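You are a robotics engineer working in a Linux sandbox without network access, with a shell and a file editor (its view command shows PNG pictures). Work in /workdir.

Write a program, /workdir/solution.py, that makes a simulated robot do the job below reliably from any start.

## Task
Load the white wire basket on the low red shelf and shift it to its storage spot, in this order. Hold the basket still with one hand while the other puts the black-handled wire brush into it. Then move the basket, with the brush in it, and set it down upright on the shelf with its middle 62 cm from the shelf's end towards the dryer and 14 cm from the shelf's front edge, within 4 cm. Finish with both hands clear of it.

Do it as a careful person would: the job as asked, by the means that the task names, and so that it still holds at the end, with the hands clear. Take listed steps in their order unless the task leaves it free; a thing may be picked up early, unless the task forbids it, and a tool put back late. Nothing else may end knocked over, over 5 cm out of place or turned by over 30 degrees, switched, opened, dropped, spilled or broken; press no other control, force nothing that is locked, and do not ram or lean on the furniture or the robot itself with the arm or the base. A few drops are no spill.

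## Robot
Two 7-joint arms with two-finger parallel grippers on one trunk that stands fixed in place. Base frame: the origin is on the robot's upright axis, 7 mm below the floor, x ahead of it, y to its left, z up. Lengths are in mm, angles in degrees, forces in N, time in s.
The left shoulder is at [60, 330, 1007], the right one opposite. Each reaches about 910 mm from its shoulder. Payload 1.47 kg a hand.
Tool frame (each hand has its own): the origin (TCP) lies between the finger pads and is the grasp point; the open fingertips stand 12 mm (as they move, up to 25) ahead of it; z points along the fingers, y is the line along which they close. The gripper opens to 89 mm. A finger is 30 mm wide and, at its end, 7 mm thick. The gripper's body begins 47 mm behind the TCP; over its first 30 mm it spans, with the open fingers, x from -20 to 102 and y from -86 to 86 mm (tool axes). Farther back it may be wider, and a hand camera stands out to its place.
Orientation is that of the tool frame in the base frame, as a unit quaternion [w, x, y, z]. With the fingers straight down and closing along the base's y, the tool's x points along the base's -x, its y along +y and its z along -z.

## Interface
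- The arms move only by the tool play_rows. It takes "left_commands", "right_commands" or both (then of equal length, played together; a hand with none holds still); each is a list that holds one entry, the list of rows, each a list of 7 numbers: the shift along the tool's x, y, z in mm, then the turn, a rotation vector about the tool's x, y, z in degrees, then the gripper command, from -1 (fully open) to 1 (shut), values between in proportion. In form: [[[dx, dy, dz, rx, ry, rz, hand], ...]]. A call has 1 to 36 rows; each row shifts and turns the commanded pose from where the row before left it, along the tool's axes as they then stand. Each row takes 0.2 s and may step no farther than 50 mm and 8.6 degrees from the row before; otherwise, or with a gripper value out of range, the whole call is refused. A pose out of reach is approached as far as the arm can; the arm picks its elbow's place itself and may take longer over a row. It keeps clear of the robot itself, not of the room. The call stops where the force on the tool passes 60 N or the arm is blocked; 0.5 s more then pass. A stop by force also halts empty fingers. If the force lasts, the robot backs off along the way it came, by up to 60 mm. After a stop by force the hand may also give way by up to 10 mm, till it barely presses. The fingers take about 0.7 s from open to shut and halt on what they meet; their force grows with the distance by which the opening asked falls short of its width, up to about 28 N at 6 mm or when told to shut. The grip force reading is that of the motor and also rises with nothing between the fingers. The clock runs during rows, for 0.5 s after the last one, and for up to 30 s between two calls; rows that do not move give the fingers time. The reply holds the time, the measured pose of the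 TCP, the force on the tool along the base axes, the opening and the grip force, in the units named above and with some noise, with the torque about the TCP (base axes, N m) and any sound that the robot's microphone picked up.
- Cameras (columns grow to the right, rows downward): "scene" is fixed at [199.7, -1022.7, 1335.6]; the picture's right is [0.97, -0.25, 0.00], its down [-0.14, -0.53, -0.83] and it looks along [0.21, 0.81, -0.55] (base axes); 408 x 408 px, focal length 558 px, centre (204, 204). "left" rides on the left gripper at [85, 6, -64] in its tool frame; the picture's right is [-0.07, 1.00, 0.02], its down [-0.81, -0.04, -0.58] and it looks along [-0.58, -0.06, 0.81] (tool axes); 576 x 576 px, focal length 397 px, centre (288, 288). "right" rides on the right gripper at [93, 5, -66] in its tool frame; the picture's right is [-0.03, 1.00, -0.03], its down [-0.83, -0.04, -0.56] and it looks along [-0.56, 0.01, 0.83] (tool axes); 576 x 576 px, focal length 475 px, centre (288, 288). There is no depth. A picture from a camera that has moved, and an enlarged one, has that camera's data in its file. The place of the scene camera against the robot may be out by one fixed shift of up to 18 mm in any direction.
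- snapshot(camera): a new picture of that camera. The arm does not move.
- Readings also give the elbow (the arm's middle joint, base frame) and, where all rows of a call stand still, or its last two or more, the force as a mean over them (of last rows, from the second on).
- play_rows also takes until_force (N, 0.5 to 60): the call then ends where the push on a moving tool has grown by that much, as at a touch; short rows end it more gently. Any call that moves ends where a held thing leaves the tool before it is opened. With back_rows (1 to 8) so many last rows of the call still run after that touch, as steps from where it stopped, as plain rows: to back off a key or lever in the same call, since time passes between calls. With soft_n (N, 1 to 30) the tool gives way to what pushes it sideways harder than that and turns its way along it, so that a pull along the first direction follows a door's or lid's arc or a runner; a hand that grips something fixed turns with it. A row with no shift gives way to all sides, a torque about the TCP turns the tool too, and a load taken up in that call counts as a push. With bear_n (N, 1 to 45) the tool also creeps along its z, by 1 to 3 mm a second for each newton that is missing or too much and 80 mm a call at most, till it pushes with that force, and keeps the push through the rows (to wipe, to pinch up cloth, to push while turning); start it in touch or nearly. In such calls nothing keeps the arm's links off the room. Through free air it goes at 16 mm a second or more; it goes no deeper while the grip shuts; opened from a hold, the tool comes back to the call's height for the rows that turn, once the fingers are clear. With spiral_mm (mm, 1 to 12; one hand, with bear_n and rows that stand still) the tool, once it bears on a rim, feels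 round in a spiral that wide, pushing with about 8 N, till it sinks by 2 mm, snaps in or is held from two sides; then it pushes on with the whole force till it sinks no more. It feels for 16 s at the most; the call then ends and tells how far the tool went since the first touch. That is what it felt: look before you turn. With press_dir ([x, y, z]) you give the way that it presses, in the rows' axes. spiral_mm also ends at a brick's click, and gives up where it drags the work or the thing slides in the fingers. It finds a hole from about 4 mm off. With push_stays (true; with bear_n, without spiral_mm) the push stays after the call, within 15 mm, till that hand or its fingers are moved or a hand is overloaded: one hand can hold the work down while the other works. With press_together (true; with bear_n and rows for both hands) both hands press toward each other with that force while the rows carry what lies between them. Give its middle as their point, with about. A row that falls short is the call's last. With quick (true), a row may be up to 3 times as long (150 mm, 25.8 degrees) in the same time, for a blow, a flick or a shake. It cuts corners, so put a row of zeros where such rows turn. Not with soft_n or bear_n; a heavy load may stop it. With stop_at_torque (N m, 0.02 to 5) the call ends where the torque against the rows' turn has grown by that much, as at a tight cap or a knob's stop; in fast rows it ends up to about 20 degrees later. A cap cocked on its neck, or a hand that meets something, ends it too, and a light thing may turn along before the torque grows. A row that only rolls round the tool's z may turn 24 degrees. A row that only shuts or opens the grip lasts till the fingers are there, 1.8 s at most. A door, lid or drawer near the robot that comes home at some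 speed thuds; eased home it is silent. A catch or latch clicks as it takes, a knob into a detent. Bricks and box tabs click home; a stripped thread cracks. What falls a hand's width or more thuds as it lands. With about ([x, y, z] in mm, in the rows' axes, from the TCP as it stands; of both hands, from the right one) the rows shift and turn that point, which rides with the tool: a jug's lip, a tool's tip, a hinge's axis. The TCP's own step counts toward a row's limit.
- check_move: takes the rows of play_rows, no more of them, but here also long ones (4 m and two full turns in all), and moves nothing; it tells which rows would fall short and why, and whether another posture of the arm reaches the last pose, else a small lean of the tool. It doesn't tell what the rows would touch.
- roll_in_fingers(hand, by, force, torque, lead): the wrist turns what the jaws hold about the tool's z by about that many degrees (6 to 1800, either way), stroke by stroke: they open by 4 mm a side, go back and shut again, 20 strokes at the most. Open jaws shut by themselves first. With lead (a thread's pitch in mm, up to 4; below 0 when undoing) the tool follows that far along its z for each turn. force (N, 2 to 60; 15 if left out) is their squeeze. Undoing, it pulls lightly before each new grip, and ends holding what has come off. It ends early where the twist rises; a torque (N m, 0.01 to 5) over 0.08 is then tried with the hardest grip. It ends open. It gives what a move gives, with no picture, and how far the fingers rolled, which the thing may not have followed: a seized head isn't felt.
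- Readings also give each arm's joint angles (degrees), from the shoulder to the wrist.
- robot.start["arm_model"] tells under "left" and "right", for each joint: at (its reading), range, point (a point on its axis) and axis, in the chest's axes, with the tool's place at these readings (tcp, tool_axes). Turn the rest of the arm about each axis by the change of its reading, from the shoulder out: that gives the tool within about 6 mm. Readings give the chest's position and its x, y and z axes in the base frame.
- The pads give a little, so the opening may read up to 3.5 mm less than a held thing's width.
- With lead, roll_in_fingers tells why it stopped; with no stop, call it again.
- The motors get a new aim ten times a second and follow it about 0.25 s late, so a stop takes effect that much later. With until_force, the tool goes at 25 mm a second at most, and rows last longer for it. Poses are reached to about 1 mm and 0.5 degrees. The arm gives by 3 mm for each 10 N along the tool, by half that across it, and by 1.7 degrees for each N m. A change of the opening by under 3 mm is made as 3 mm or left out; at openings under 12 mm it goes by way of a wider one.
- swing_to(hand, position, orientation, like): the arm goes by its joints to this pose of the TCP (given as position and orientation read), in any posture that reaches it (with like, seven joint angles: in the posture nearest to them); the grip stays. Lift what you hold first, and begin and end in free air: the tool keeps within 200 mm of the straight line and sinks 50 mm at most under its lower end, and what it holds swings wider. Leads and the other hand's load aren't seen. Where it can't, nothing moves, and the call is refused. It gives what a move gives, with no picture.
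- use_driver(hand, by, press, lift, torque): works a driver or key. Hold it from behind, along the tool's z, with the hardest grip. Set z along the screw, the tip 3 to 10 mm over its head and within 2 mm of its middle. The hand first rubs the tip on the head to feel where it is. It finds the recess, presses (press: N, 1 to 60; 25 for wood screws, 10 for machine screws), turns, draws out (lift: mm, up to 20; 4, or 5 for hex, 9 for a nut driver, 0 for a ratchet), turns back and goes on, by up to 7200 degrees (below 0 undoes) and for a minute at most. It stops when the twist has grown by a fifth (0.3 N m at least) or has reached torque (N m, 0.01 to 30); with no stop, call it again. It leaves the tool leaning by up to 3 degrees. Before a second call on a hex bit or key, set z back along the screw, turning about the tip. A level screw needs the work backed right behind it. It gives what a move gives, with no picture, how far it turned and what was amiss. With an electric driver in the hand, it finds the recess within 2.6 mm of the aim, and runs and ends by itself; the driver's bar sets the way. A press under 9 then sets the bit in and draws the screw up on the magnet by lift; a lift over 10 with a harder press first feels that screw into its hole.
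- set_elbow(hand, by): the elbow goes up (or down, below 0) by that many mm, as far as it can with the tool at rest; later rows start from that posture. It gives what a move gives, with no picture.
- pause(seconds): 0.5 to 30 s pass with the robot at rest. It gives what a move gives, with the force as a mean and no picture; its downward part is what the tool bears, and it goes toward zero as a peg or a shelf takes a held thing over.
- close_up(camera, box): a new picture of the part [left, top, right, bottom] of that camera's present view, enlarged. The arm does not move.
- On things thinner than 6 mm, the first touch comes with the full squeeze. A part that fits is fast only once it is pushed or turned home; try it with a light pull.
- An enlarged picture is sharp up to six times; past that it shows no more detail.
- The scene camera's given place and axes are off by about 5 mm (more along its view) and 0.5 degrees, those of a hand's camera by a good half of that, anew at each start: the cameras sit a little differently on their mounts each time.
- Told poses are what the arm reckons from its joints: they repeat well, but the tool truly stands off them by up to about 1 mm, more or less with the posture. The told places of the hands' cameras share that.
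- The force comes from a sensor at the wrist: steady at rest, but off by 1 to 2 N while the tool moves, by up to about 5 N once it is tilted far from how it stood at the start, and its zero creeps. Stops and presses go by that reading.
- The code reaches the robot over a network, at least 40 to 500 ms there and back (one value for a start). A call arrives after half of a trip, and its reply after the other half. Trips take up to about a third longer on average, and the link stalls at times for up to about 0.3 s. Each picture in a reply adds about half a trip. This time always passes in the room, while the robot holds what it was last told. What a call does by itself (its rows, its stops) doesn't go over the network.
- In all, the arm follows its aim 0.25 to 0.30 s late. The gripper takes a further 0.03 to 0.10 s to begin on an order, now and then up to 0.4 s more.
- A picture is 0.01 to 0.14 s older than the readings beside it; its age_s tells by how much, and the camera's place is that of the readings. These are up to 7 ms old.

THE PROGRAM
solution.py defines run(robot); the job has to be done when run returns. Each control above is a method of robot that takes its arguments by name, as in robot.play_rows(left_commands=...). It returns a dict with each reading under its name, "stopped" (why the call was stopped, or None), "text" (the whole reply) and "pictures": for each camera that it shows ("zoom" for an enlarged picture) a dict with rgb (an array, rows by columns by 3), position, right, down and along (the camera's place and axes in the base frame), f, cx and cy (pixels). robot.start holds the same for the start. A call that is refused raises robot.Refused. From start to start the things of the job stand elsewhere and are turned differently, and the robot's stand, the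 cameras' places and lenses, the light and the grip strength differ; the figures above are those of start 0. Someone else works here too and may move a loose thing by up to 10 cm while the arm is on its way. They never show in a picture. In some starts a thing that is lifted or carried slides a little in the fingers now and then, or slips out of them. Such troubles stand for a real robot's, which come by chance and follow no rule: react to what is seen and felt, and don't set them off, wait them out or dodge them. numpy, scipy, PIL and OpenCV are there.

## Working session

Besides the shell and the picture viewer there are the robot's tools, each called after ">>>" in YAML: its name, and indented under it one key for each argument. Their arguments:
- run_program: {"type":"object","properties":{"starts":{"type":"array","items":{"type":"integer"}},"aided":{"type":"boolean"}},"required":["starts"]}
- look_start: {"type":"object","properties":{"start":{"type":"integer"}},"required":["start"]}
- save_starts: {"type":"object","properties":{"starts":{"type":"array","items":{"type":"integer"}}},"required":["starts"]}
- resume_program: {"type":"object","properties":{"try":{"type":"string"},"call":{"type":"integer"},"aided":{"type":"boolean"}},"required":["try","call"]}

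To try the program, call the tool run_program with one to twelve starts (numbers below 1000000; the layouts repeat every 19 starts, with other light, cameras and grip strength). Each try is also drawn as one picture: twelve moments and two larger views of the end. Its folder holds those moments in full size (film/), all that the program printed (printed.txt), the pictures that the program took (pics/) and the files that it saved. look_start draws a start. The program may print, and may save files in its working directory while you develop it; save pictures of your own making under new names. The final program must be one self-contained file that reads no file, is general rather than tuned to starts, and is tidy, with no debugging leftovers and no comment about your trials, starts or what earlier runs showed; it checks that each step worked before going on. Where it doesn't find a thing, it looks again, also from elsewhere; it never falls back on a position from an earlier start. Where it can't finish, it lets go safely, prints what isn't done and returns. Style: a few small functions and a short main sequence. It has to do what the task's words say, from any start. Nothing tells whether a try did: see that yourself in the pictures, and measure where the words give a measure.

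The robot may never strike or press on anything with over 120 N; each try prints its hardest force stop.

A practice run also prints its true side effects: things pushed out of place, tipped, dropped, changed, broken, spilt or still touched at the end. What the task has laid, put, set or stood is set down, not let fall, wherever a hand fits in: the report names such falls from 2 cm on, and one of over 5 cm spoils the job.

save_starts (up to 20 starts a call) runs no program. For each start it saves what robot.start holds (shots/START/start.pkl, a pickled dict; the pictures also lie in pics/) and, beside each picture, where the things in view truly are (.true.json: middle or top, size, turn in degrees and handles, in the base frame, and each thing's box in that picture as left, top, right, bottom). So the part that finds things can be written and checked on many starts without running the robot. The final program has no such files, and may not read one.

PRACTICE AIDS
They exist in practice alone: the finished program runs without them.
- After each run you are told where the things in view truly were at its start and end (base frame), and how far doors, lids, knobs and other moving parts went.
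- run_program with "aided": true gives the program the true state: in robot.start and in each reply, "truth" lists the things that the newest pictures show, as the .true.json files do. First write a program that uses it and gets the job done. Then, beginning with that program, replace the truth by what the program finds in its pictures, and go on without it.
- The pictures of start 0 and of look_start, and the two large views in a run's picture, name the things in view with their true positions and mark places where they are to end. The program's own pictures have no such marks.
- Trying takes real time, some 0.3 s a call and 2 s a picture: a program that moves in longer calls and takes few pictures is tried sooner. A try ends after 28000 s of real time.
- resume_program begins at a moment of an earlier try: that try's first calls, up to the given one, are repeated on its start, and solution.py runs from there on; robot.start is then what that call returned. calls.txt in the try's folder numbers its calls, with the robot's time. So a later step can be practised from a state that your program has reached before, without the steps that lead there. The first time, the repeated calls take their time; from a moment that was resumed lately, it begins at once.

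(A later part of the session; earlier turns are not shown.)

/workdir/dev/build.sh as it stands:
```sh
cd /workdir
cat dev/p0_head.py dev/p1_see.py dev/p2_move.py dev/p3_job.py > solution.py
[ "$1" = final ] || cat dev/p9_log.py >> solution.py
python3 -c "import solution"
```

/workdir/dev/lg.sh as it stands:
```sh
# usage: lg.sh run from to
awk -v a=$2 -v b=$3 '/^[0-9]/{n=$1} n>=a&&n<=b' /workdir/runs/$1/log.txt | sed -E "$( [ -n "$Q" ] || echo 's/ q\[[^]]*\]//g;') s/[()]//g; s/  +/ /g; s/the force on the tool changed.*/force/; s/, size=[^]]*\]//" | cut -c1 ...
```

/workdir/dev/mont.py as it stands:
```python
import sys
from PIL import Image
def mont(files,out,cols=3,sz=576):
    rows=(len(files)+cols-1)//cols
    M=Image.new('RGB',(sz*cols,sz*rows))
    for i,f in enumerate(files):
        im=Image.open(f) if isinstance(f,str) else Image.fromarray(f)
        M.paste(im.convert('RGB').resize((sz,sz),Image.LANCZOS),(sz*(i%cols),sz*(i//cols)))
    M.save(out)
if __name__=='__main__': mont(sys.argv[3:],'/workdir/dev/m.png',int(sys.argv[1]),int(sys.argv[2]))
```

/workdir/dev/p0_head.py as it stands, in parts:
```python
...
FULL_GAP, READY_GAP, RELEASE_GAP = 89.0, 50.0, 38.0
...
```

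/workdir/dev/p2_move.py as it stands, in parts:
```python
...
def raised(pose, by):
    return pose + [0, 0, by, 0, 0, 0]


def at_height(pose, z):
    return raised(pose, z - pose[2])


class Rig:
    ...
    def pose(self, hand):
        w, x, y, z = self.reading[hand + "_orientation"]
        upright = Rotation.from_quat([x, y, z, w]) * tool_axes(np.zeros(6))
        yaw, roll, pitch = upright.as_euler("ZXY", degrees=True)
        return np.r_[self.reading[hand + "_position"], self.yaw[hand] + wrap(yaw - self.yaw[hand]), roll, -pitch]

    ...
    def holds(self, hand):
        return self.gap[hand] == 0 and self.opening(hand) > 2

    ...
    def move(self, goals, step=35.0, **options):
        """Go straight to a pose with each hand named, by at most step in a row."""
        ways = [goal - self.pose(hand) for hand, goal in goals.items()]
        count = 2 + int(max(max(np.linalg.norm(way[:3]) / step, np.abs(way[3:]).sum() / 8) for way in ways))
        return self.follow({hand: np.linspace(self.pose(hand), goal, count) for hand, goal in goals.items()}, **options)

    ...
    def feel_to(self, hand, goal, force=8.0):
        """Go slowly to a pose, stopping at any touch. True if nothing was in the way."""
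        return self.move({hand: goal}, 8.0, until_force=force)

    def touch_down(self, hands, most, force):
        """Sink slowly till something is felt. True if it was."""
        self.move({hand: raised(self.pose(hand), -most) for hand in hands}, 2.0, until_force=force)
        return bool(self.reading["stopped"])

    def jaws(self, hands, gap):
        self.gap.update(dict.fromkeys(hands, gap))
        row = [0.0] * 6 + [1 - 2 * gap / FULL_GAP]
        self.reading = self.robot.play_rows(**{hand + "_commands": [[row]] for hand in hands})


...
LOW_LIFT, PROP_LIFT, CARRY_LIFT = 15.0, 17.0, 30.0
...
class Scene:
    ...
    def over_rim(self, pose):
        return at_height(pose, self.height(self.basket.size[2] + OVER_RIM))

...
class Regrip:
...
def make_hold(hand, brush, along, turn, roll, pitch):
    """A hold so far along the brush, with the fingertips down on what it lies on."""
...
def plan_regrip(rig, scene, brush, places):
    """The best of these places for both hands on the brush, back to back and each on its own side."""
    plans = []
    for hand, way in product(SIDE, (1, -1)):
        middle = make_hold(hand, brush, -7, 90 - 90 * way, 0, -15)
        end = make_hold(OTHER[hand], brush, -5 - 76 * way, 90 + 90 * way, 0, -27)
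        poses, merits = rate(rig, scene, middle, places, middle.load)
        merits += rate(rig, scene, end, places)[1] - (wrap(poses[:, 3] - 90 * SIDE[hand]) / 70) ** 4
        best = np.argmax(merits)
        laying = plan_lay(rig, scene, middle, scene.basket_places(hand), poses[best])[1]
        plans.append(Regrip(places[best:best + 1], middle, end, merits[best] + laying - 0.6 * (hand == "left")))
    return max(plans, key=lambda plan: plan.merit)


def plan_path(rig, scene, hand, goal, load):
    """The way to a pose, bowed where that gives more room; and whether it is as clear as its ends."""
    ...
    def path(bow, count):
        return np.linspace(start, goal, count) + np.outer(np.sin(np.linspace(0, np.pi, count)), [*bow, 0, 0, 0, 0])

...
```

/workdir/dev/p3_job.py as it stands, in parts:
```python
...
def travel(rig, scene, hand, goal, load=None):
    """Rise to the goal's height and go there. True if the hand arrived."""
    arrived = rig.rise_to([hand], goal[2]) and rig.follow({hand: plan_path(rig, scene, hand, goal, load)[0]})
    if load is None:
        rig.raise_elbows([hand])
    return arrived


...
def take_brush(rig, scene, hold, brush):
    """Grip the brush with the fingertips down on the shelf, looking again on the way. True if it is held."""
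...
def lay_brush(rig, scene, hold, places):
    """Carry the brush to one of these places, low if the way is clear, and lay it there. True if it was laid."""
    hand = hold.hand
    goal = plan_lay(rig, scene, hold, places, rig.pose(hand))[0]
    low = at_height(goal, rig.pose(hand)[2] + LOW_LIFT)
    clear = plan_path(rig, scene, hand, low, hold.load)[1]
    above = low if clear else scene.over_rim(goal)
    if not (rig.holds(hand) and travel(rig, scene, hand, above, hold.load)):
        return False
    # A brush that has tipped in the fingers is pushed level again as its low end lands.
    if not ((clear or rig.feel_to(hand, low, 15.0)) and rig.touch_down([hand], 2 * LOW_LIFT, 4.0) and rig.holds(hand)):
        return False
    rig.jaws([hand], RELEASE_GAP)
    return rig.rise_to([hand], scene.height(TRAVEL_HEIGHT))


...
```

>>> run_program:
  starts: [0,6,8,15,3,16]

```text
start 0: the program ran to its end; ended at 270 s after 128 calls; force stops 0; side effects: none; picture: runs/025_start0/film.png
truly, at the start (base frame, mm): wire brush middle [474.0, -263.0, 486.0], turned 79.0 degrees; freezer basket middle [483.0, 119.0, 562.0], turned -170.0 degrees; low red shelf top [500.0, -369.0, 477.0], turned -3.0 degrees; wood filler tube middle [547.0, -462.0, 621.0], turned -49.0 degrees; stir stick middle [417.0, -558.0, 614.0], turned 2.0 degrees; stir stick middle [410.0, -550.0, 598.0], turned -6.0 degrees; painters caulk tube middle [555.0, -590.0, 621.0], turned -106.0 degrees
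truly, at the end (base frame, mm): wire brush middle [502.0, -170.0, 492.0], turned 87.0 degrees; freezer basket middle [516.0, -152.0, 562.0], turned 177.0 degrees; low red shelf top [500.0, -369.0, 477.0], turned -3.0 degrees; wood filler tube middle [547.0, -462.0, 621.0], turned -49.0 degrees
Done: the basket stands at its storage spot with the brush in it.

start 6: the program ran to its end; ended at 355 s after 174 calls; force stops 0; side effects: none; picture: runs/025_start6/film.png
truly, at the start (base frame, mm): wire brush middle [655.0, -206.0, 480.0], turned 52.0 degrees; freezer basket middle [612.0, 215.0, 555.0], turned 175.0 degrees; low red shelf top [595.0, -305.0, 471.0], turned 0.0 degrees; wood filler tube middle [652.0, -398.0, 614.0], turned -105.0 degrees
truly, at the end (base frame, mm): wire brush middle [588.0, -86.0, 486.0], turned 110.0 degrees; freezer basket middle [602.0, -87.0, 555.0], turned -180.0 degrees; low red shelf top [595.0, -305.0, 471.0], turned 0.0 degrees
truly, parts that move: caulking gun trigger turns from 0 (shut) to 20 (open) degrees: -0 at the start, -0 to -0 on the way, -0 at the end
Done: the basket stands at its storage spot with the brush in it.

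start 8: the program ran to its end; ended at 404 s after 200 calls; force stops 0; side effects: none; picture: runs/025_start8/film.png
truly, at the start (base frame, mm): wire brush middle [539.0, -74.0, 485.0], turned -172.0 degrees; freezer basket middle [499.0, 345.0, 561.0], turned -2.0 degrees; low red shelf top [553.0, -281.0, 476.0], turned 3.0 degrees; wood filler tube middle [616.0, -342.0, 627.0], turned -81.0 degrees
truly, at the end (base frame, mm): wire brush middle [554.0, -54.0, 491.0], turned -87.0 degrees; freezer basket middle [547.0, -61.0, 561.0], turned 3.0 degrees; low red shelf top [553.0, -281.0, 476.0], turned 3.0 degrees; wood filler tube middle [616.0, -342.0, 627.0], turned -81.0 degrees
truly, parts that move: caulking gun trigger turns from 0 (shut) to 20 (open) degrees: -0 at the start, -0 to -0 on the way, -0 at the end
Done: the basket stands at its storage spot with the brush in it.

start 15: the program ran to its end; ended at 248 s after 126 calls; force stops 0; side effects: none; picture: runs/025_start15/film.png
truly, at the start (base frame, mm): wire brush middle [523.0, -204.0, 489.0], turned 180.0 degrees; freezer basket middle [548.0, 187.0, 565.0], turned 171.0 degrees; low red shelf top [510.0, -340.0, 480.0], turned -2.0 degrees
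truly, at the end (base frame, mm): wire brush middle [503.0, -143.0, 495.0], turned 68.0 degrees; freezer basket middle [522.0, -114.0, 565.0], turned 178.0 degrees; low red shelf top [510.0, -340.0, 480.0], turned -2.0 degrees
truly, parts that move: caulking gun trigger turns from 0 (shut) to 20 (open) degrees: -0 at the start, -0 to -0 on the way, -0 at the end
Done: the basket stands at its storage spot with the brush in it.

start 3: the program ran to its end; ended at 345 s after 170 calls; force stops 0; side effects: none; picture: runs/025_start3/film.png
truly, at the start (base frame, mm): wire brush middle [530.0, -63.0, 480.0], turned -1.0 degrees; freezer basket middle [523.0, 271.0, 556.0], turned 180.0 degrees; low red shelf top [611.0, -270.0, 471.0], turned 4.0 degrees; wood filler tube middle [706.0, -358.0, 625.0], turned -121.0 degrees; painters caulk tube middle [678.0, -451.0, 625.0], turned -49.0 degrees
truly, at the end (base frame, mm): wire brush middle [608.0, -44.0, 486.0], turned -85.0 degrees; freezer basket middle [599.0, -53.0, 556.0], turned -176.0 degrees; wood filler tube middle [706.0, -358.0, 625.0], turned -121.0 degrees
Done: the basket stands at its storage spot with the brush in it.

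start 16: the program ran to its end; ended at 271 s after 138 calls; force stops 0; side effects: none; picture: runs/025_start16/film.png
truly, at the start (base frame, mm): wire brush middle [586.0, -80.0, 489.0], turned -94.0 degrees; freezer basket middle [520.0, 275.0, 564.0], turned 27.0 degrees; low red shelf top [592.0, -258.0, 480.0], turned 6.0 degrees
truly, at the end (base frame, mm): wire brush middle [592.0, -44.0, 495.0], turned -103.0 degrees; freezer basket middle [572.0, -45.0, 564.0], turned 6.0 degrees; low red shelf top [592.0, -258.0, 480.0], turned 6.0 degrees
Done: the basket stands at its storage spot with the brush in it.
```

```bash
cd /workdir && cat > dev/ev.sh <<'E'
# key events of a run: ev.sh run from to
sh /workdir/dev/lg.sh $1 ${2:-0} ${3:-9999} | grep -E "plan_pinch|find_brush|gone True|left the tool|thud|short|clear of|limit|blocked|feel_to.*STOP|jaws<take_brush.* g (1|0|4[0-4])|touch_down<l|Trace" | sed -E 's/ F [-0-9. ]+ g/ g/; s/<(advance_brush|put_in|take_firmly)//' | cut -c1-${W:-150}
E
for s in 0 6 8 15 3 16; do echo == $s; sh dev/ev.sh 025_start$s; done
```

```text
== 0
 find_brush Brush[ 485.6, -267.3, 487.9], yaw=78.17, length=183.35, side=1
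 plan_pinch 'right', [-12. , 0. , 12.5, 0. , 0. , 0. ]
34 t66.8 jaws<take_brush |r 483 -278 503 a 79 -0 -0 g 18.2
36 t70.3 travel<lay_brush |r 458 -333 519 a 102 -0 0 g 0.0 STOP row 4 right hand: the held thing left the tool; t
 find_brush Brush[ 466.1, -308.9, 487.9], yaw=101.57, length=180.67, side=1
57 t120.1 jaws<take_brush |l 439 -239 505 a 102 0 -27 g 43.2
68 t144.7 jaws<take_brush |r 468 -315 506 a -78 0 -15 g 17.5
83 t186.3 touch_down<lay_brush |r 489 97 513 a -81 0 -15 g 18.2 STOP row 7 right hand: force
 find_brush Brush[486.7, 102.4, 487.9], yaw=96.63, length=193.34, side=1
 find_brush Brush[ 514.4, -171.4, 487.9], yaw=86.21, length=189.11, side=1
== 6
 find_brush Brush[ 663.4, -210.6, 483.8], yaw=52.11, length=182.77, side=1
 plan_pinch 'right', [-35. , 0. , 15.6, 180. , 0. , -15. ]
34 t67.7 jaws<take_brush |r 642 -238 499 a -128 0 -15 g 17.9
37 t74.5 touch_down<lay_brush |r 558 -137 499 a -75 0 -15 g 17.9 STOP row 11 right hand: force
 find_brush Brush[ 547.8, -105.5, 483.8], yaw=105.42, length=179.43, side=1
61 t122.3 jaws<take_brush |r 570 -186 501 a -75 0 -27 g 17.9
74 t149.3 jaws<take_brush |l 549 -112 499 a 105 0 -15 g 17.6
91 t182.7 touch_down<lay_brush |l 612 208 729 a 105 -0 -15 g 17.6
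92 t190.6 touch_down<let_go |l 612 207 658 a 105 -0 -15 g 17.6
93 t198.5 touch_down<let_go |l 612 208 588 a 105 -0 -15 g 17.6
94 t206.5 touch_down<let_go |l 611 207 516 a 105 -0 -15 g 17.6
95 t208.7 touch_down<let_go |l 613 209 505 a 105 -0 -15 g 17.6 STOP row 7 left hand: force
96 t210.1 touch_down<let_go |r 593 28 617 a -5 2 15 g 15.7 STOP row 3 right hand: force
 find_brush Brush[612.1, 215.7, 483.8], yaw=105.53, length=186.27, side=1
 plan_pinch 'left', [-12. , 0. , 16.7, 180. , 8. , 0. ]
126 t271.6 jaws<take_brush |l 615 205 507 a -74 8 0 g 17.9
129 t276.9 touch_down<lay_brush |l 614 200 507 a -75 8 -0 g 17.9 STOP row 11 left hand: force
 find_brush Brush[611.2, 216.4, 483.8], yaw=104.30, length=187.00, side=1
 find_brush Brush[598.7, -79.6, 483.8], yaw=110.53, length=184.62, side=1
== 8
 find_brush Brush[537.7, -62. , 481.4], yaw=-171.95, length=186.31, side=1
 plan_pinch 'left', [-12. , 0. , 12.5, 0. , 0. , 0. ]
32 t60.6 jaws<take_brush |l 549 -60 501 a -172 -0 0 g 18.1
35 t66.8 touch_down<lay_brush |l 524 -40 501 a -101 0 0 g 18.1 STOP row 10 left hand: force
 find_brush Brush[522.3, -51.6, 481.4], yaw=-101.31, length=186.23, side=1
58 t115.7 jaws<take_brush |r 520 -127 504 a -101 -0 -27 g 43.3
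66 t133.4 feel_to<take_brush |l 527 -49 521 a 79 -1 -16 g 46.8 STOP row 6 left hand: force
68 t136.8 touch_down<let_go |r 517 -127 507 a -101 -1 -26 g 43.3 STOP row 6 right hand: force
 find_brush Brush[518.7, -52.2, 481.4], yaw=-101.10, length=186.95, side=1
90 t184.9 jaws<take_brush |r 516 -127 504 a -101 0 -27 g 43.3
101 t206.9 jaws<take_brush |l 520 -45 504 a 79 0 -15 g 18.1
118 t239.2 touch_down<lay_brush |l 497 352 727 a 88 0 -15 g 18.1
119 t247.1 touch_down<let_go |l 497 352 657 a 88 -0 -15 g 18.1
120 t255.0 touch_down<let_go |l 497 353 584 a 88 0 -15 g 18.1
121 t262.9 touch_down<let_go |l 497 351 513 a 88 0 -15 g 18.1
122 t264.2 touch_down<let_go |l 497 352 510 a 88 0 -15 g 18.1 STOP row 3 left hand: force
123 t265.3 touch_down<let_go |r 490 158 631 a -3 1 15 g 14.8 STOP row 2 right hand: force
 find_brush Brush[496.7, 352. , 481.4], yaw=-90.71, length=193.00, side=1
 plan_pinch 'left', [-12. , 0. , 12.5, 180. , 0. , 0. ]
135 t292.9 travel<take_end |r 498 156 834 a -3 -0 15 g 49.6 right hand out of reach, approached as far as the arm can: row 10 row 10: the arm would me
152 t321.7 jaws<take_brush |l 497 364 508 a 89 0 -0 g 18.1
155 t326.4 touch_down<lay_brush |l 500 369 508 a 87 0 -0 g 18.1 STOP row 10 left hand: force
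 find_brush Brush[502.3, 359.3, 481.4], yaw=-92.82, length=192.50, side=1
 find_brush Brush[539.2, -53.1, 481.4], yaw=-87.88, length=189.04, side=1
== 15
 find_brush Brush[ 524.2, -190.2, 488.4], yaw=-179.64, length=184.70, side=1
 plan_pinch 'right', [-12. , 0. , 12.5, 0. , 0. , 0. ]
32 t60.6 jaws<take_brush |r 537 -190 505 a -179 -0 -0 g 18.1
35 t65.9 touch_down<lay_brush |r 481 -277 526 a 88 -0 0 g 1.9 STOP row 2 right hand: force
 find_brush Brush[ 475.4, -266.4, 488.4], yaw=86.50, length=183.61, side=1
57 t111.0 jaws<take_brush |l 468 -191 508 a 86 0 -27 g 43.2
68 t134.0 jaws<take_brush |r 475 -273 508 a -94 -0 -15 g 18.1
83 t173.9 touch_down<lay_brush |r 538 157 514 a -119 0 -15 g 18.1 STOP row 7 right hand: force
 find_brush Brush[538.1, 170.2, 488.4], yaw=61.09, length=186.81, side=1
 find_brush Brush[ 514.8, -145.8, 488.4], yaw=69.77, length=190.25, side=1
== 3
 find_brush Brush[536.8, -76.9, 482.7], yaw=-1.32, length=172.42, side=1
 plan_pinch 'right', [-12. , 0. , 12.5, 0. , 0. , 0. ]
32 t57.7 jaws<take_brush |r 524 -77 497 a -1 0 0 g 18.0
35 t64.8 touch_down<lay_brush |r 553 -77 497 a -87 -0 0 g 18.0 STOP row 11 right hand: force
 find_brush Brush[553.2, -82.8, 482.7], yaw=-86.42, length=184.81, side=1
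58 t112.2 jaws<take_brush |r 570 -155 500 a -86 0 -27 g 43.2
71 t138.2 jaws<take_brush |l 553 -75 500 a 93 -0 -15 g 18.0
88 t172.0 touch_down<lay_brush |l 526 276 726 a 90 -0 -15 g 18.0
89 t179.9 touch_down<let_go |l 526 276 655 a 90 -0 -15 g 18.0
90 t187.9 touch_down<let_go |l 526 276 585 a 90 -0 -15 g 18.0
91 t195.8 touch_down<let_go |l 525 276 512 a 90 -0 -15 g 18.0
92 t197.5 touch_down<let_go |l 527 277 506 a 90 -0 -15 g 18.0 STOP row 5 left hand: force
93 t198.8 touch_down<let_go |r 523 83 628 a -1 1 15 g 14.5 STOP row 3 right hand: force
 find_brush Brush[526.3, 269.8, 482.7], yaw=-91.39, length=189.12, side=1
 plan_pinch 'left', [-12. , 0. , 12.5, 0. , 0. , 0. ]
123 t260.4 jaws<take_brush |l 526 282 503 a -91 -0 -0 g 18.0
126 t265.5 touch_down<lay_brush |l 529 280 503 a -92 0 -0 g 18.0 STOP row 11 left hand: force
 find_brush Brush[527. , 277.4, 482.7], yaw=-92.20, length=188.94, side=1
 find_brush Brush[594.4, -45.2, 482.7], yaw=-85.41, length=186.07, side=1
== 16
 find_brush Brush[572.1, -75.6, 487.5], yaw=-94.25, length=182.71, side=1
32 t60.6 jaws<take_brush |r 578 -150 509 a -94 0 -27 g 42.8
43 t83.0 jaws<take_brush |l 572 -68 508 a 86 0 -15 g 17.7
59 t116.3 touch_down<lay_brush |l 516 284 732 a 97 -0 -15 g 18.0
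60 t124.2 touch_down<let_go |l 515 284 661 a 97 -0 -15 g 18.0
61 t132.1 touch_down<let_go |l 515 284 590 a 97 -0 -15 g 18.0
62 t134.1 touch_down<let_go |l 516 284 574 a 97 -0 -15 g 0.0 STOP row 8 left hand: the held thing left the tool; th
63 t135.5 touch_down<let_go |r 604 113 636 a 27 2 40 g 14.3 STOP row 4 right hand: force
 find_brush Brush[513.9, 277. , 487.5], yaw=-78.52, length=182.87, side=1
 plan_pinch 'left', [-12. , 0. , 12.5, 0. , 0. , 0. ]
92 t191.8 jaws<take_brush |l 511 288 511 a -79 -0 0 g 18.0
95 t196.8 touch_down<lay_brush |l 516 292 511 a -82 -0 0 g 18.0 STOP row 11 left hand: force
 find_brush Brush[512.8, 292.1, 487.5], yaw=-81.72, length=185.58, side=1
 find_brush Brush[578.4, -39.4, 487.5], yaw=-103.35, length=180.43, side=1
```

View /workdir/runs/025_start8/film.png

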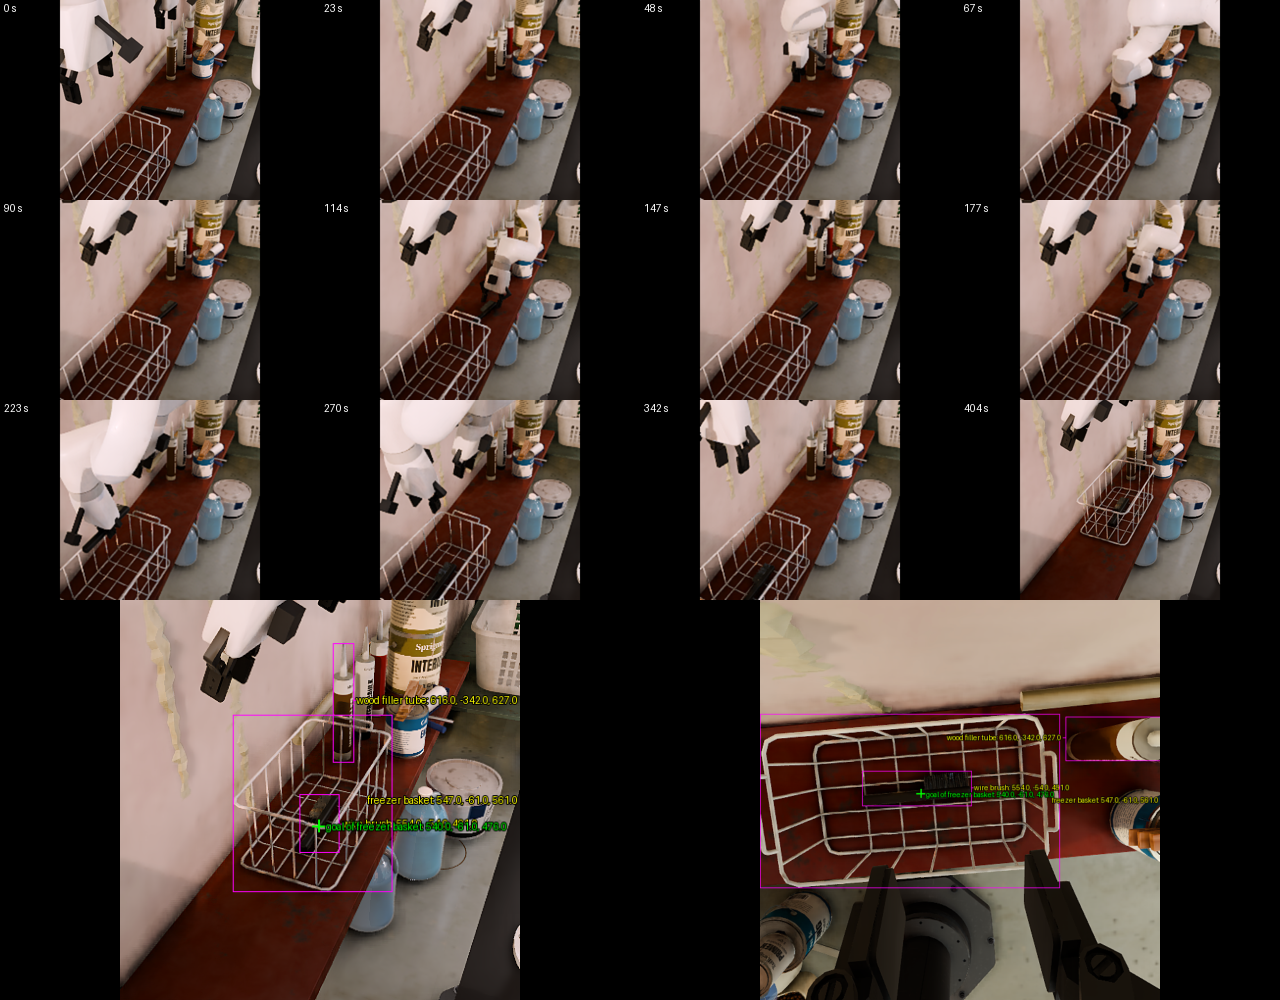

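```bash
cd /workdir && Q=1 sh dev/lg.sh 025_start8 56 68 | cut -c1-170; Q=1 sh dev/lg.sh 025_start16 43 64 | cut -c1-170; ls runs/025_start16/film; cat > /tmp/a.py <<'E'
import pickle,glob,sys
sys.path.insert(0,'dev')
from mont import mont
P=pickle.load(open('runs/025_start8/pics.pkl','rb'))
F=sorted(glob.glob('runs/025_start16/film/*'))
mont([p['rgb'] for p in P if 60<p['n']<66 or 95<p['n']<100]+F[4:6],'dev/m.png',2,560)
E
python3 /tmp/a.py
```

```text
56 t112.8 touch_down<take_brush |r 520 -127 499 a -101 -0 -27 F -0.7 -0.7 0.7 g 70.0 q[-11 76 31 107 31 -5 66] STOP row 10 right hand: force
57 t113.7 lift<take_brush |r 520 -127 503 a -101 -0 -27 F -0.3 -0.7 -0.1 g 70.0 q[-11 76 31 107 32 -5 66]
58 t115.7 jaws<take_brush |r 520 -127 504 a -101 -0 -27 F 0.1 -0.5 3.1 g 43.3 q[-12 76 31 108 32 -5 66]
59 t116.9 lift<take_firmly |r 519 -127 520 a -101 -0 -27 F -0.3 -0.3 -1.1 g 43.3 q[-12 72 31 110 33 -5 66]
60 t117.8 jaws<take_brush |l 516 328 952 a 3 0 25 F 0.1 0.1 -0.3 g 46.3 q[30 -18 -30 145 -22 28 21]
61 t121.7 travel<take_brush |l 525 -45 832 a 79 -0 -15 F -0.1 0.0 -0.3 g 46.3 q[40 29 -5 102 23 44 98]
62 t122.7 raise_elbows<travel |l 524 -45 832 a 78 -0 -15 F 0.0 0.1 -0.1 g 46.3 q[40 29 -5 102 23 44 98]
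63 t124.9 take_brush<take_firmly |l 523 -44 677 a 79 0 -15 F -0.2 0.2 -0.2 g 46.3 q[38 48 -1 100 31 29 89]
64 t130.6 feel_to<take_brush |l 524 -45 553 a 79 0 -15 F -0.2 0.1 -0.1 g 46.3 q[36 67 2 88 33 21 85]
65 snap left #14 look<take_brush
 brush_is_gone False
66 t133.4 feel_to<take_brush |l 527 -49 521 a 79 -1 -16 F -1.0 0.8 1.9 g 46.8 q[34 73 4 84 33 19 83] STOP row 6 left hand: force
67 t134.9 touch_down<take_brush |l 527 -48 520 a 79 -1 -16 F -0.5 0.5 0.5 g 46.3 q[34 73 4 83 33 18 82] STOP row 4 left hand: force
68 t136.8 touch_down<let_go |r 517 -127 507 a -101 -1 -26 F -0.2 -0.6 -1.0 g 43.3 q[-9 74 29 108 33 -4 67] STOP row 6 right hand: force
43 t83.0 jaws<take_brush |l 572 -68 508 a 86 0 -15 F -1.1 -0.2 0.6 g 17.7 q[33 83 4 65 21 26 101]
44 t84.1 jaws<take_firmly |r 578 -151 525 a -95 0 -27 F 0.8 -0.5 1.1 g 65.3 q[-5 71 21 97 32 12 64]
45 t87.5 take_firmly<advance_brush |r 572 -215 840 a -95 0 -26 F 0.7 -0.3 1.0 g 65.3 q[-12 19 17 119 31 43 76]
46 t90.4 rise_to<travel |l 572 -69 746 a 86 0 -15 F 0.0 -0.5 -0.7 g 17.7 q[35 46 0 89 20 39 105]
47 t93.7 travel<put_in |l 519 281 747 a 97 -0 -15 F -0.3 -0.8 -0.5 g 18.0 q[6 22 -3 131 34 29 70]
48 t94.8 jaws<take_end |r 572 -214 840 a -95 0 -27 F 0.5 -0.4 0.9 g 50.0 q[-12 19 17 119 31 43 76]
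49 t100.3 travel<take_end |r 605 109 838 a 27 0 40 F 0.3 -1.1 0.2 g 50.0 q[30 38 7 99 -67 9 71]
50 t101.3 raise_elbows<travel |r 605 109 838 a 27 0 40 F 0.4 -1.2 0.2 g 50.0 q[30 38 7 99 -68 9 71]
51 t102.9 take_end<put_in |r 604 109 703 a 28 -0 40 F -0.3 -0.8 0.0 g 50.0 q[40 57 -8 84 -100 -0 110]
52 snap right #12 look<take_end
 fit_basket Basket[516.5, 276.7, 485. ], yaw=27.42, 0.71
53 t105.0 take_end<put_in |r 602 112 686 a 28 -0 40 F 0.3 -1.6 -0.1 g 50.0 q[40 59 -8 82 -103 1 114]
54 t107.7 feel_to<take_end |r 602 112 637 a 27 0 40 F 0.3 -1.3 0.4 g 50.0 q[37 67 -3 75 -113 4 122]
55 snap right #13 look<take_end
 fit_basket Basket[516. , 277. , 485.1], yaw=27.45, 0.78
56 t110.5 jaws<take_end |r 602 112 636 a 27 1 40 F 0.3 -0.6 0.2 g 14.3 q[36 67 -2 75 -115 4 124]
57 t111.4 rise_to<travel |l 519 281 762 a 97 -0 -15 F 0.2 -0.5 -0.6 g 18.0 q[6 19 -4 131 32 31 72]
58 t112.5 travel<lay_brush |l 516 284 761 a 97 -0 -15 F 0.2 0.0 -0.7 g 18.0 q[6 19 -4 132 33 31 71]
59 t116.3 touch_down<lay_brush |l 516 284 732 a 97 -0 -15 F -0.2 -0.3 -0.6 g 18.0 q[4 24 -2 131 36 27 67]
60 t124.2 touch_down<let_go |l 515 284 661 a 97 -0 -15 F 0.0 -0.2 -0.9 g 18.0 q[-1 36 5 127 42 18 60]
61 t132.1 touch_down<let_go |l 515 284 590 a 97 -0 -15 F -0.3 -0.1 -0.5 g 18.0 q[-5 49 9 121 45 11 54]
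62 t134.1 touch_down<let_go |l 516 284 574 a 97 -0 -15 F -0.2 -0.1 -0.1 g 0.0 q[-5 52 10 119 46 10 53] STOP row 8 left hand: the held thing left the tool; th
63 t135.5 touch_down<let_go |r 604 113 636 a 27 2 40 F 0.7 -1.4 0.5 g 14.3 q[35 68 -0 74 -118 4 125] STOP row 4 right hand: force
64 t136.8 jaws<let_go |l 516 284 574 a 97 -0 -15 F -0.3 -0.1 0.2 g 49.6 q[-5 52 10 119 46 10 53] |r 603 113 636 a 27 1 40 F 0.7 -1.1 0.4 g 49.6 q[36 67 -2 74 -115 4 123]
00_0s.png
01_16s.png
02_40s.png
03_58s.png
04_76s.png
05_94s.png
06_116s.png
07_140s.png
08_170s.png
09_201s.png
10_236s.png
11_271s.png
```

View /workdir/dev/m.png

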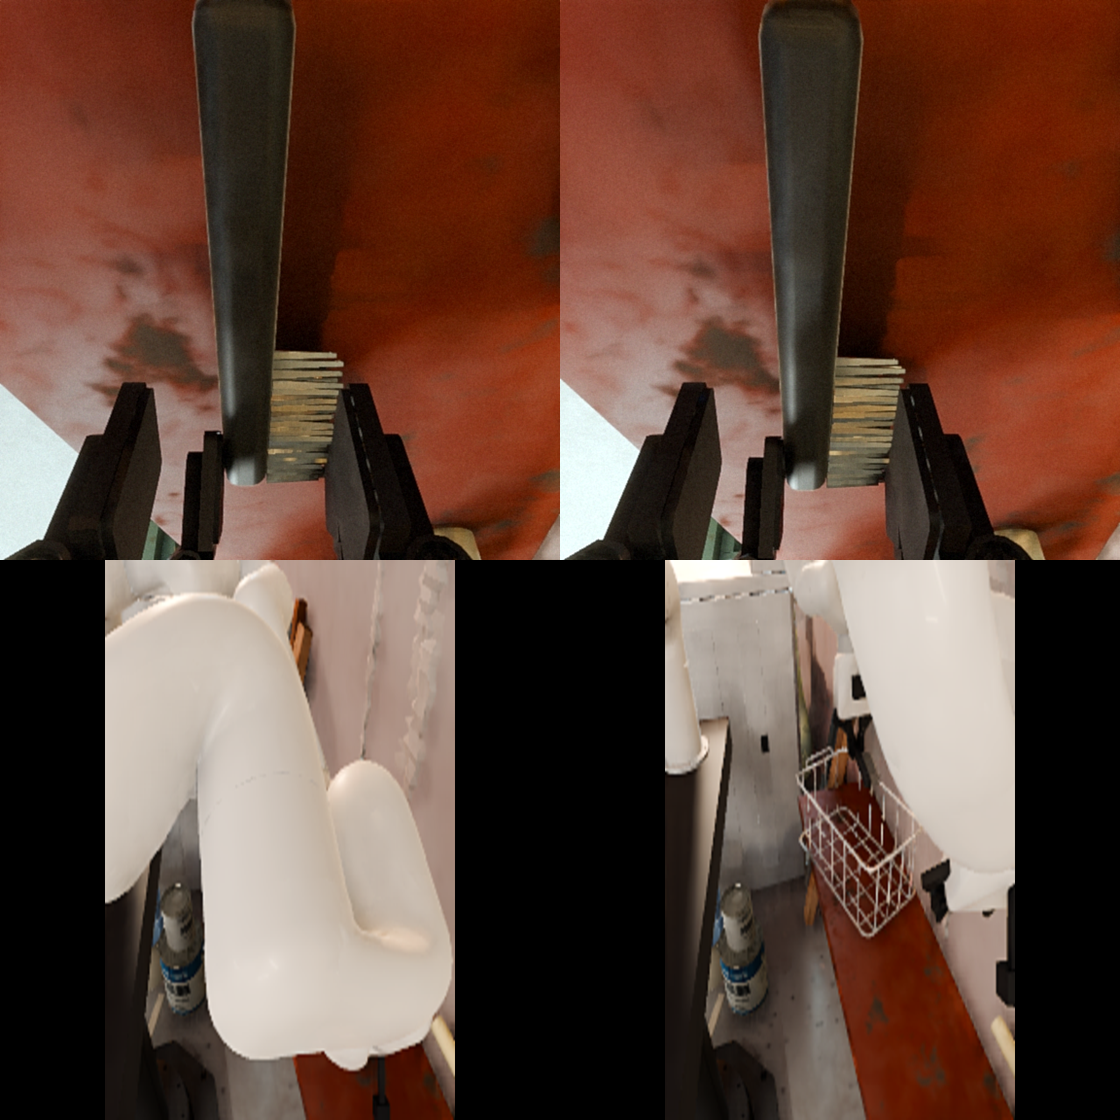

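```bash
cd /workdir && python3 - <<'E'
s=open('dev/p2_move.py').read()
s=s.replace("make_hold(hand, brush, -7, 90 - 90 * way, 0, -15)","make_hold(hand, brush, 6 * way - 13, 90 - 90 * way, 0, -15)")
open('dev/p2_move.py','w').write(s)
s=open('dev/p3_job.py').read()
a=s.index("    low = at_height(goal, rig.pose(hand)[2] + LOW_LIFT)"); b=s.index("    rig.jaws([hand], RELEASE_GAP)")
s=s[:a]+'''    low = at_height(goal, min(rig.pose(hand)[2], goal[2] + 10) + LOW_LIFT)
    if rig.pose(hand)[2] < low[2] and plan_path(rig, scene, hand, low, hold.load)[1]:
        arrived = travel(rig, scene, hand, low, hold.load)
    else:
        # A brush that has tipped in the fingers is pushed level again as its low end lands.
        arrived = (travel(rig, scene, hand, scene.over_rim(goal), hold.load)
                   and rig.move({hand: raised(low, 90)}, 25.0) and rig.feel_to(hand, low, 15.0))
    if not (arrived and rig.holds(hand) and rig.touch_down([hand], 3 * LOW_LIFT, 4.0) and rig.holds(hand)):
        return False
'''+s[b:]
open('dev/p3_job.py','w').write(s)
E
sh dev/build.sh
```

```text
(no output)
```

>>> run_program:
  starts: [20,23,24,26,28,29,30,31,32,35,36,37]

```text
start 20: the program ran to its end; ended at 266 s after 129 calls; force stops 0; side effects: none; picture: runs/026_start20/film.png
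truly, at the start (base frame, mm): wire brush middle [477.0, -400.0, 475.0], turned -21.0 degrees; freezer basket middle [532.0, 63.0, 550.0], turned -28.0 degrees; low red shelf top [506.0, -419.0, 466.0], turned -5.0 degrees; wood filler tube middle [532.0, -506.0, 620.0], turned -119.0 degrees
truly, at the end (base frame, mm): wire brush middle [534.0, -230.0, 481.0], turned -73.0 degrees; freezer basket middle [529.0, -205.0, 550.0], turned -4.0 degrees; low red shelf top [506.0, -419.0, 466.0], turned -5.0 degrees; wood filler tube middle [532.0, -506.0, 620.0], turned -119.0 degrees
Done: the basket stands at its storage spot with the brush in it.

start 23: the program ran to its end; ended at 237 s after 134 calls; force stops 0; side effects: none; picture: runs/026_start23/film.png
truly, at the start (base frame, mm): wire brush middle [561.0, -256.0, 480.0], turned -10.0 degrees; freezer basket middle [477.0, 178.0, 556.0], turned 1.0 degrees; interior paint can middle [609.0, -890.0, 759.0], turned -95.0 degrees; paint can bail middle [684.0, -897.0, 778.0], turned to -0.0 degrees (shut 0.0, open 236.0); fire stop tube middle [607.0, -649.0, 607.0], turned -127.0 degrees; stir stick middle [506.0, -535.0, 608.0], turned 10.0 degrees; stir stick middle [501.0, -531.0, 599.0], turned 6.0 degrees; stir stick middle [497.0, -528.0, 592.0], turned 2.0 degrees; painters caulk tube middle [616.0, -563.0, 607.0], turned -95.0 degrees; interior paint can middle [609.0, -890.0, 567.0], turned -120.0 degrees; paint can bail middle [674.0, -928.0, 586.0], turned to -0.0 degrees (shut 0.0, open 236.0); used caulk cartridge middle [509.0, -761.0, 497.0], turned -9.0 degrees; caulking gun middle [475.0, -699.0, 500.0], turned -9.0 degrees; caulking gun trigger middle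 [455.0, -653.0, 500.0], turned to -0.0 degrees (shut 0.0, open 20.0); enamel paint can middle [499.0, -508.0, 531.0], turned -75.0 degrees; wood filler tube middle [599.0, -422.0, 607.0], turned -108.0 degrees
truly, at the end (base frame, mm): wire brush middle [566.0, -155.0, 486.0], turned -67.0 degrees; freezer basket middle [549.0, -127.0, 556.0], turned 4.0 degrees; low red shelf top [563.0, -337.0, 471.0], turned 5.0 degrees; wood filler tube middle [599.0, -422.0, 607.0], turned -108.0 degrees
truly, parts that move: paint can bail turns from 0 (shut) to 236 (open) degrees: -0 at the start, -0 to -0 on the way, -0 at the end; paint can bail turns from 0 (shut) to 236 (open) degrees: -0 at the start, -0 to -0 on the way, -0 at the end; caulking gun trigger turns from 0 (shut) to 20 (open) degrees: -0 at the start, -0 to -0 on the way, -0 at the end
Done: the basket stands at its storage spot with the brush in it.

start 24: the program ran to its end; ended at 247 s after 127 calls; force stops 0; side effects: none; picture: runs/026_start24/film.png
truly, at the start (base frame, mm): wire brush middle [532.0, -225.0, 474.0], turned -132.0 degrees; freezer basket middle [525.0, 148.0, 550.0], turned -169.0 degrees; low red shelf top [482.0, -425.0, 465.0], turned -7.0 degrees
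truly, at the end (base frame, mm): wire brush middle [518.0, -243.0, 480.0], turned -96.0 degrees; freezer basket middle [511.0, -212.0, 550.0], turned 173.0 degrees; low red shelf top [482.0, -425.0, 465.0], turned -7.0 degrees; wood filler tube middle [530.0, -511.0, 610.0], turned -89.0 degrees
Done: the basket stands at its storage spot with the brush in it.

start 26: the program ran to its end; ended at 202 s after 112 calls; force stops 0; side effects: none; picture: runs/026_start26/film.png
truly, at the start (base frame, mm): wire brush middle [457.0, -346.0, 469.0], turned -75.0 degrees; freezer basket middle [524.0, 120.0, 545.0], turned -6.0 degrees; low red shelf top [477.0, -398.0, 460.0], turned -6.0 degrees
truly, at the end (base frame, mm): wire brush middle [505.0, -217.0, 475.0], turned -77.0 degrees; freezer basket middle [502.0, -186.0, 545.0], turned -7.0 degrees; low red shelf top [477.0, -398.0, 460.0], turned -6.0 degrees; wood filler tube middle [549.0, -495.0, 613.0], turned -62.0 degrees
truly, parts that move: caulking gun trigger turns from 0 (shut) to 20 (open) degrees: -0 at the start, -0 to -0 on the way, -0 at the end
Done: the basket stands at its storage spot with the brush in it.

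start 28: the program ran to its end; ended at 371 s after 182 calls; force stops 0; side effects: none; picture: runs/026_start28/film.png
truly, at the start (base frame, mm): wire brush middle [432.0, -273.0, 470.0], turned -175.0 degrees; freezer basket middle [487.0, 226.0, 546.0], turned -164.0 degrees; low red shelf top [491.0, -349.0, 461.0], turned -2.0 degrees
truly, at the end (base frame, mm): wire brush middle [487.0, -190.0, 476.0], turned -113.0 degrees; freezer basket middle [496.0, -137.0, 546.0], turned 178.0 degrees; low red shelf top [491.0, -349.0, 461.0], turned -2.0 degrees
truly, parts that move: caulking gun trigger turns from 0 (shut) to 20 (open) degrees: -0 at the start, -0 to -0 on the way, -0 at the end
Done: the basket stands at its storage spot with the brush in it.

start 29: the program ran to its end; ended at 231 s after 106 calls; force stops 0; side effects: none; picture: runs/026_start29/film.png
truly, at the start (base frame, mm): wire brush middle [455.0, -332.0, 471.0], turned -89.0 degrees; freezer basket middle [506.0, 118.0, 547.0], turned -6.0 degrees; low red shelf top [464.0, -400.0, 462.0], turned -6.0 degrees
truly, at the end (base frame, mm): wire brush middle [484.0, -215.0, 477.0], turned -76.0 degrees; freezer basket middle [484.0, -182.0, 547.0], turned -7.0 degrees; low red shelf top [464.0, -400.0, 462.0], turned -6.0 degrees
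Done: the basket stands at its storage spot with the brush in it.

start 30: the program ran to its end; ended at 226 s after 126 calls; force stops 0; side effects: none; picture: runs/026_start30/film.png
truly, at the start (base frame, mm): wire brush middle [483.0, -322.0, 478.0], turned 78.0 degrees; freezer basket middle [541.0, 108.0, 554.0], turned -11.0 degrees; low red shelf top [521.0, -441.0, 469.0], turned -5.0 degrees; wood filler tube middle [589.0, -512.0, 607.0], turned -73.0 degrees
truly, at the end (base frame, mm): wire brush middle [514.0, -232.0, 484.0], turned 105.0 degrees; freezer basket middle [543.0, -223.0, 554.0], turned -5.0 degrees; low red shelf top [521.0, -441.0, 469.0], turned -5.0 degrees; wood filler tube middle [589.0, -512.0, 607.0], turned -73.0 degrees
Done: the basket stands at its storage spot with the brush in it.

start 31: the program ran to its end; ended at 242 s after 127 calls; force stops 0; side effects: none; picture: runs/026_start31/film.png
truly, at the start (base frame, mm): wire brush middle [445.0, -179.0, 489.0], turned -167.0 degrees; freezer basket middle [498.0, 103.0, 564.0], turned 170.0 degrees; low red shelf top [496.0, -415.0, 480.0], turned -4.0 degrees; wood filler tube middle [564.0, -534.0, 614.0], turned -60.0 degrees
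truly, at the end (base frame, mm): wire brush middle [489.0, -200.0, 495.0], turned 107.0 degrees; freezer basket middle [515.0, -199.0, 564.0], turned 176.0 degrees
truly, parts that move: caulking gun trigger turns from 0 (shut) to 20 (open) degrees: -0 at the start, -0 to -0 on the way, -0 at the end
Done: the basket stands at its storage spot with the brush in it.

start 32: the program ran to its end; ended at 236 s after 130 calls; force stops 0; side effects: none; picture: runs/026_start32/film.png
truly, at the start (base frame, mm): wire brush middle [468.0, -227.0, 475.0], turned 3.0 degrees; freezer basket middle [514.0, 153.0, 551.0], turned -4.0 degrees; low red shelf top [522.0, -418.0, 466.0], turned -5.0 degrees
truly, at the end (base frame, mm): wire brush middle [552.0, -225.0, 481.0], turned -76.0 degrees; freezer basket middle [542.0, -199.0, 551.0], turned -5.0 degrees; low red shelf top [522.0, -418.0, 466.0], turned -5.0 degrees; wood filler tube middle [581.0, -507.0, 621.0], turned -113.0 degrees
truly, parts that move: caulking gun trigger turns from 0 (shut) to 20 (open) degrees: -0 at the start, -0 to -0 on the way, -0 at the end
Done: the basket stands at its storage spot with the brush in it.

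start 35: the program ran to its end; ended at 206 s after 107 calls; force stops 0; side effects: none; picture: runs/026_start35/film.png
truly, at the start (base frame, mm): wire brush middle [586.0, -80.0, 489.0], turned -94.0 degrees; freezer basket middle [520.0, 275.0, 564.0], turned 27.0 degrees; low red shelf top [592.0, -258.0, 480.0], turned 6.0 degrees
truly, at the end (base frame, mm): wire brush middle [572.0, -43.0, 495.0], turned -103.0 degrees; freezer basket middle [569.0, -36.0, 564.0], turned 7.0 degrees; low red shelf top [592.0, -258.0, 480.0], turned 6.0 degrees
truly, parts that move: caulking gun trigger turns from 0 (shut) to 20 (open) degrees: -0 at the start, -0 to -0 on the way, -0 at the end
Done: the basket stands at its storage spot with the brush in it.

start 36: the program ran to its end; ended at 208 s after 100 calls; force stops 0; side effects: none; picture: runs/026_start36/film.png
truly, at the start (base frame, mm): wire brush middle [511.0, -246.0, 479.0], turned 128.0 degrees; freezer basket middle [553.0, 130.0, 555.0], turned -8.0 degrees; low red shelf top [550.0, -370.0, 470.0], turned -2.0 degrees
truly, at the end (base frame, mm): wire brush middle [533.0, -154.0, 485.0], turned 108.0 degrees; freezer basket middle [561.0, -150.0, 555.0], turned -2.0 degrees; low red shelf top [550.0, -370.0, 470.0], turned -2.0 degrees; wood filler tube middle [546.0, -454.0, 616.0], turned -45.0 degrees
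truly, parts that move: caulking gun trigger turns from 0 (shut) to 20 (open) degrees: -0 at the start, -0 to -0 on the way, -0 at the end
Done: the basket stands at its storage spot with the brush in it.

start 37: the program ran to its end; ended at 429 s after 212 calls; force stops 0; side effects: none; picture: runs/026_start37/film.png
truly, at the start (base frame, mm): wire brush middle [508.0, -302.0, 476.0], turned -1.0 degrees; freezer basket middle [519.0, 34.0, 552.0], turned -13.0 degrees; low red shelf top [557.0, -385.0, 467.0], turned 1.0 degrees; wood filler tube middle [600.0, -456.0, 623.0], turned -71.0 degrees; stir stick middle [486.0, -579.0, 606.0], turned 6.0 degrees; stir stick middle [482.0, -575.0, 597.0], turned 2.0 degrees; stir stick middle [478.0, -571.0, 591.0], turned -2.0 degrees; painters caulk tube middle [637.0, -581.0, 623.0], turned -127.0 degrees
truly, at the end (base frame, mm): wire brush middle [565.0, -185.0, 482.0], turned -70.0 degrees; freezer basket middle [553.0, -154.0, 552.0], turned 0.0 degrees; low red shelf top [557.0, -385.0, 467.0], turned 1.0 degrees; wood filler tube middle [600.0, -456.0, 623.0], turned -71.0 degrees
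truly, parts that move: caulking gun trigger turns from 0 (shut) to 20 (open) degrees: -0 at the start, -0 to -0 on the way, -0 at the end
Done: the basket stands at its storage spot with the brush in it.
```

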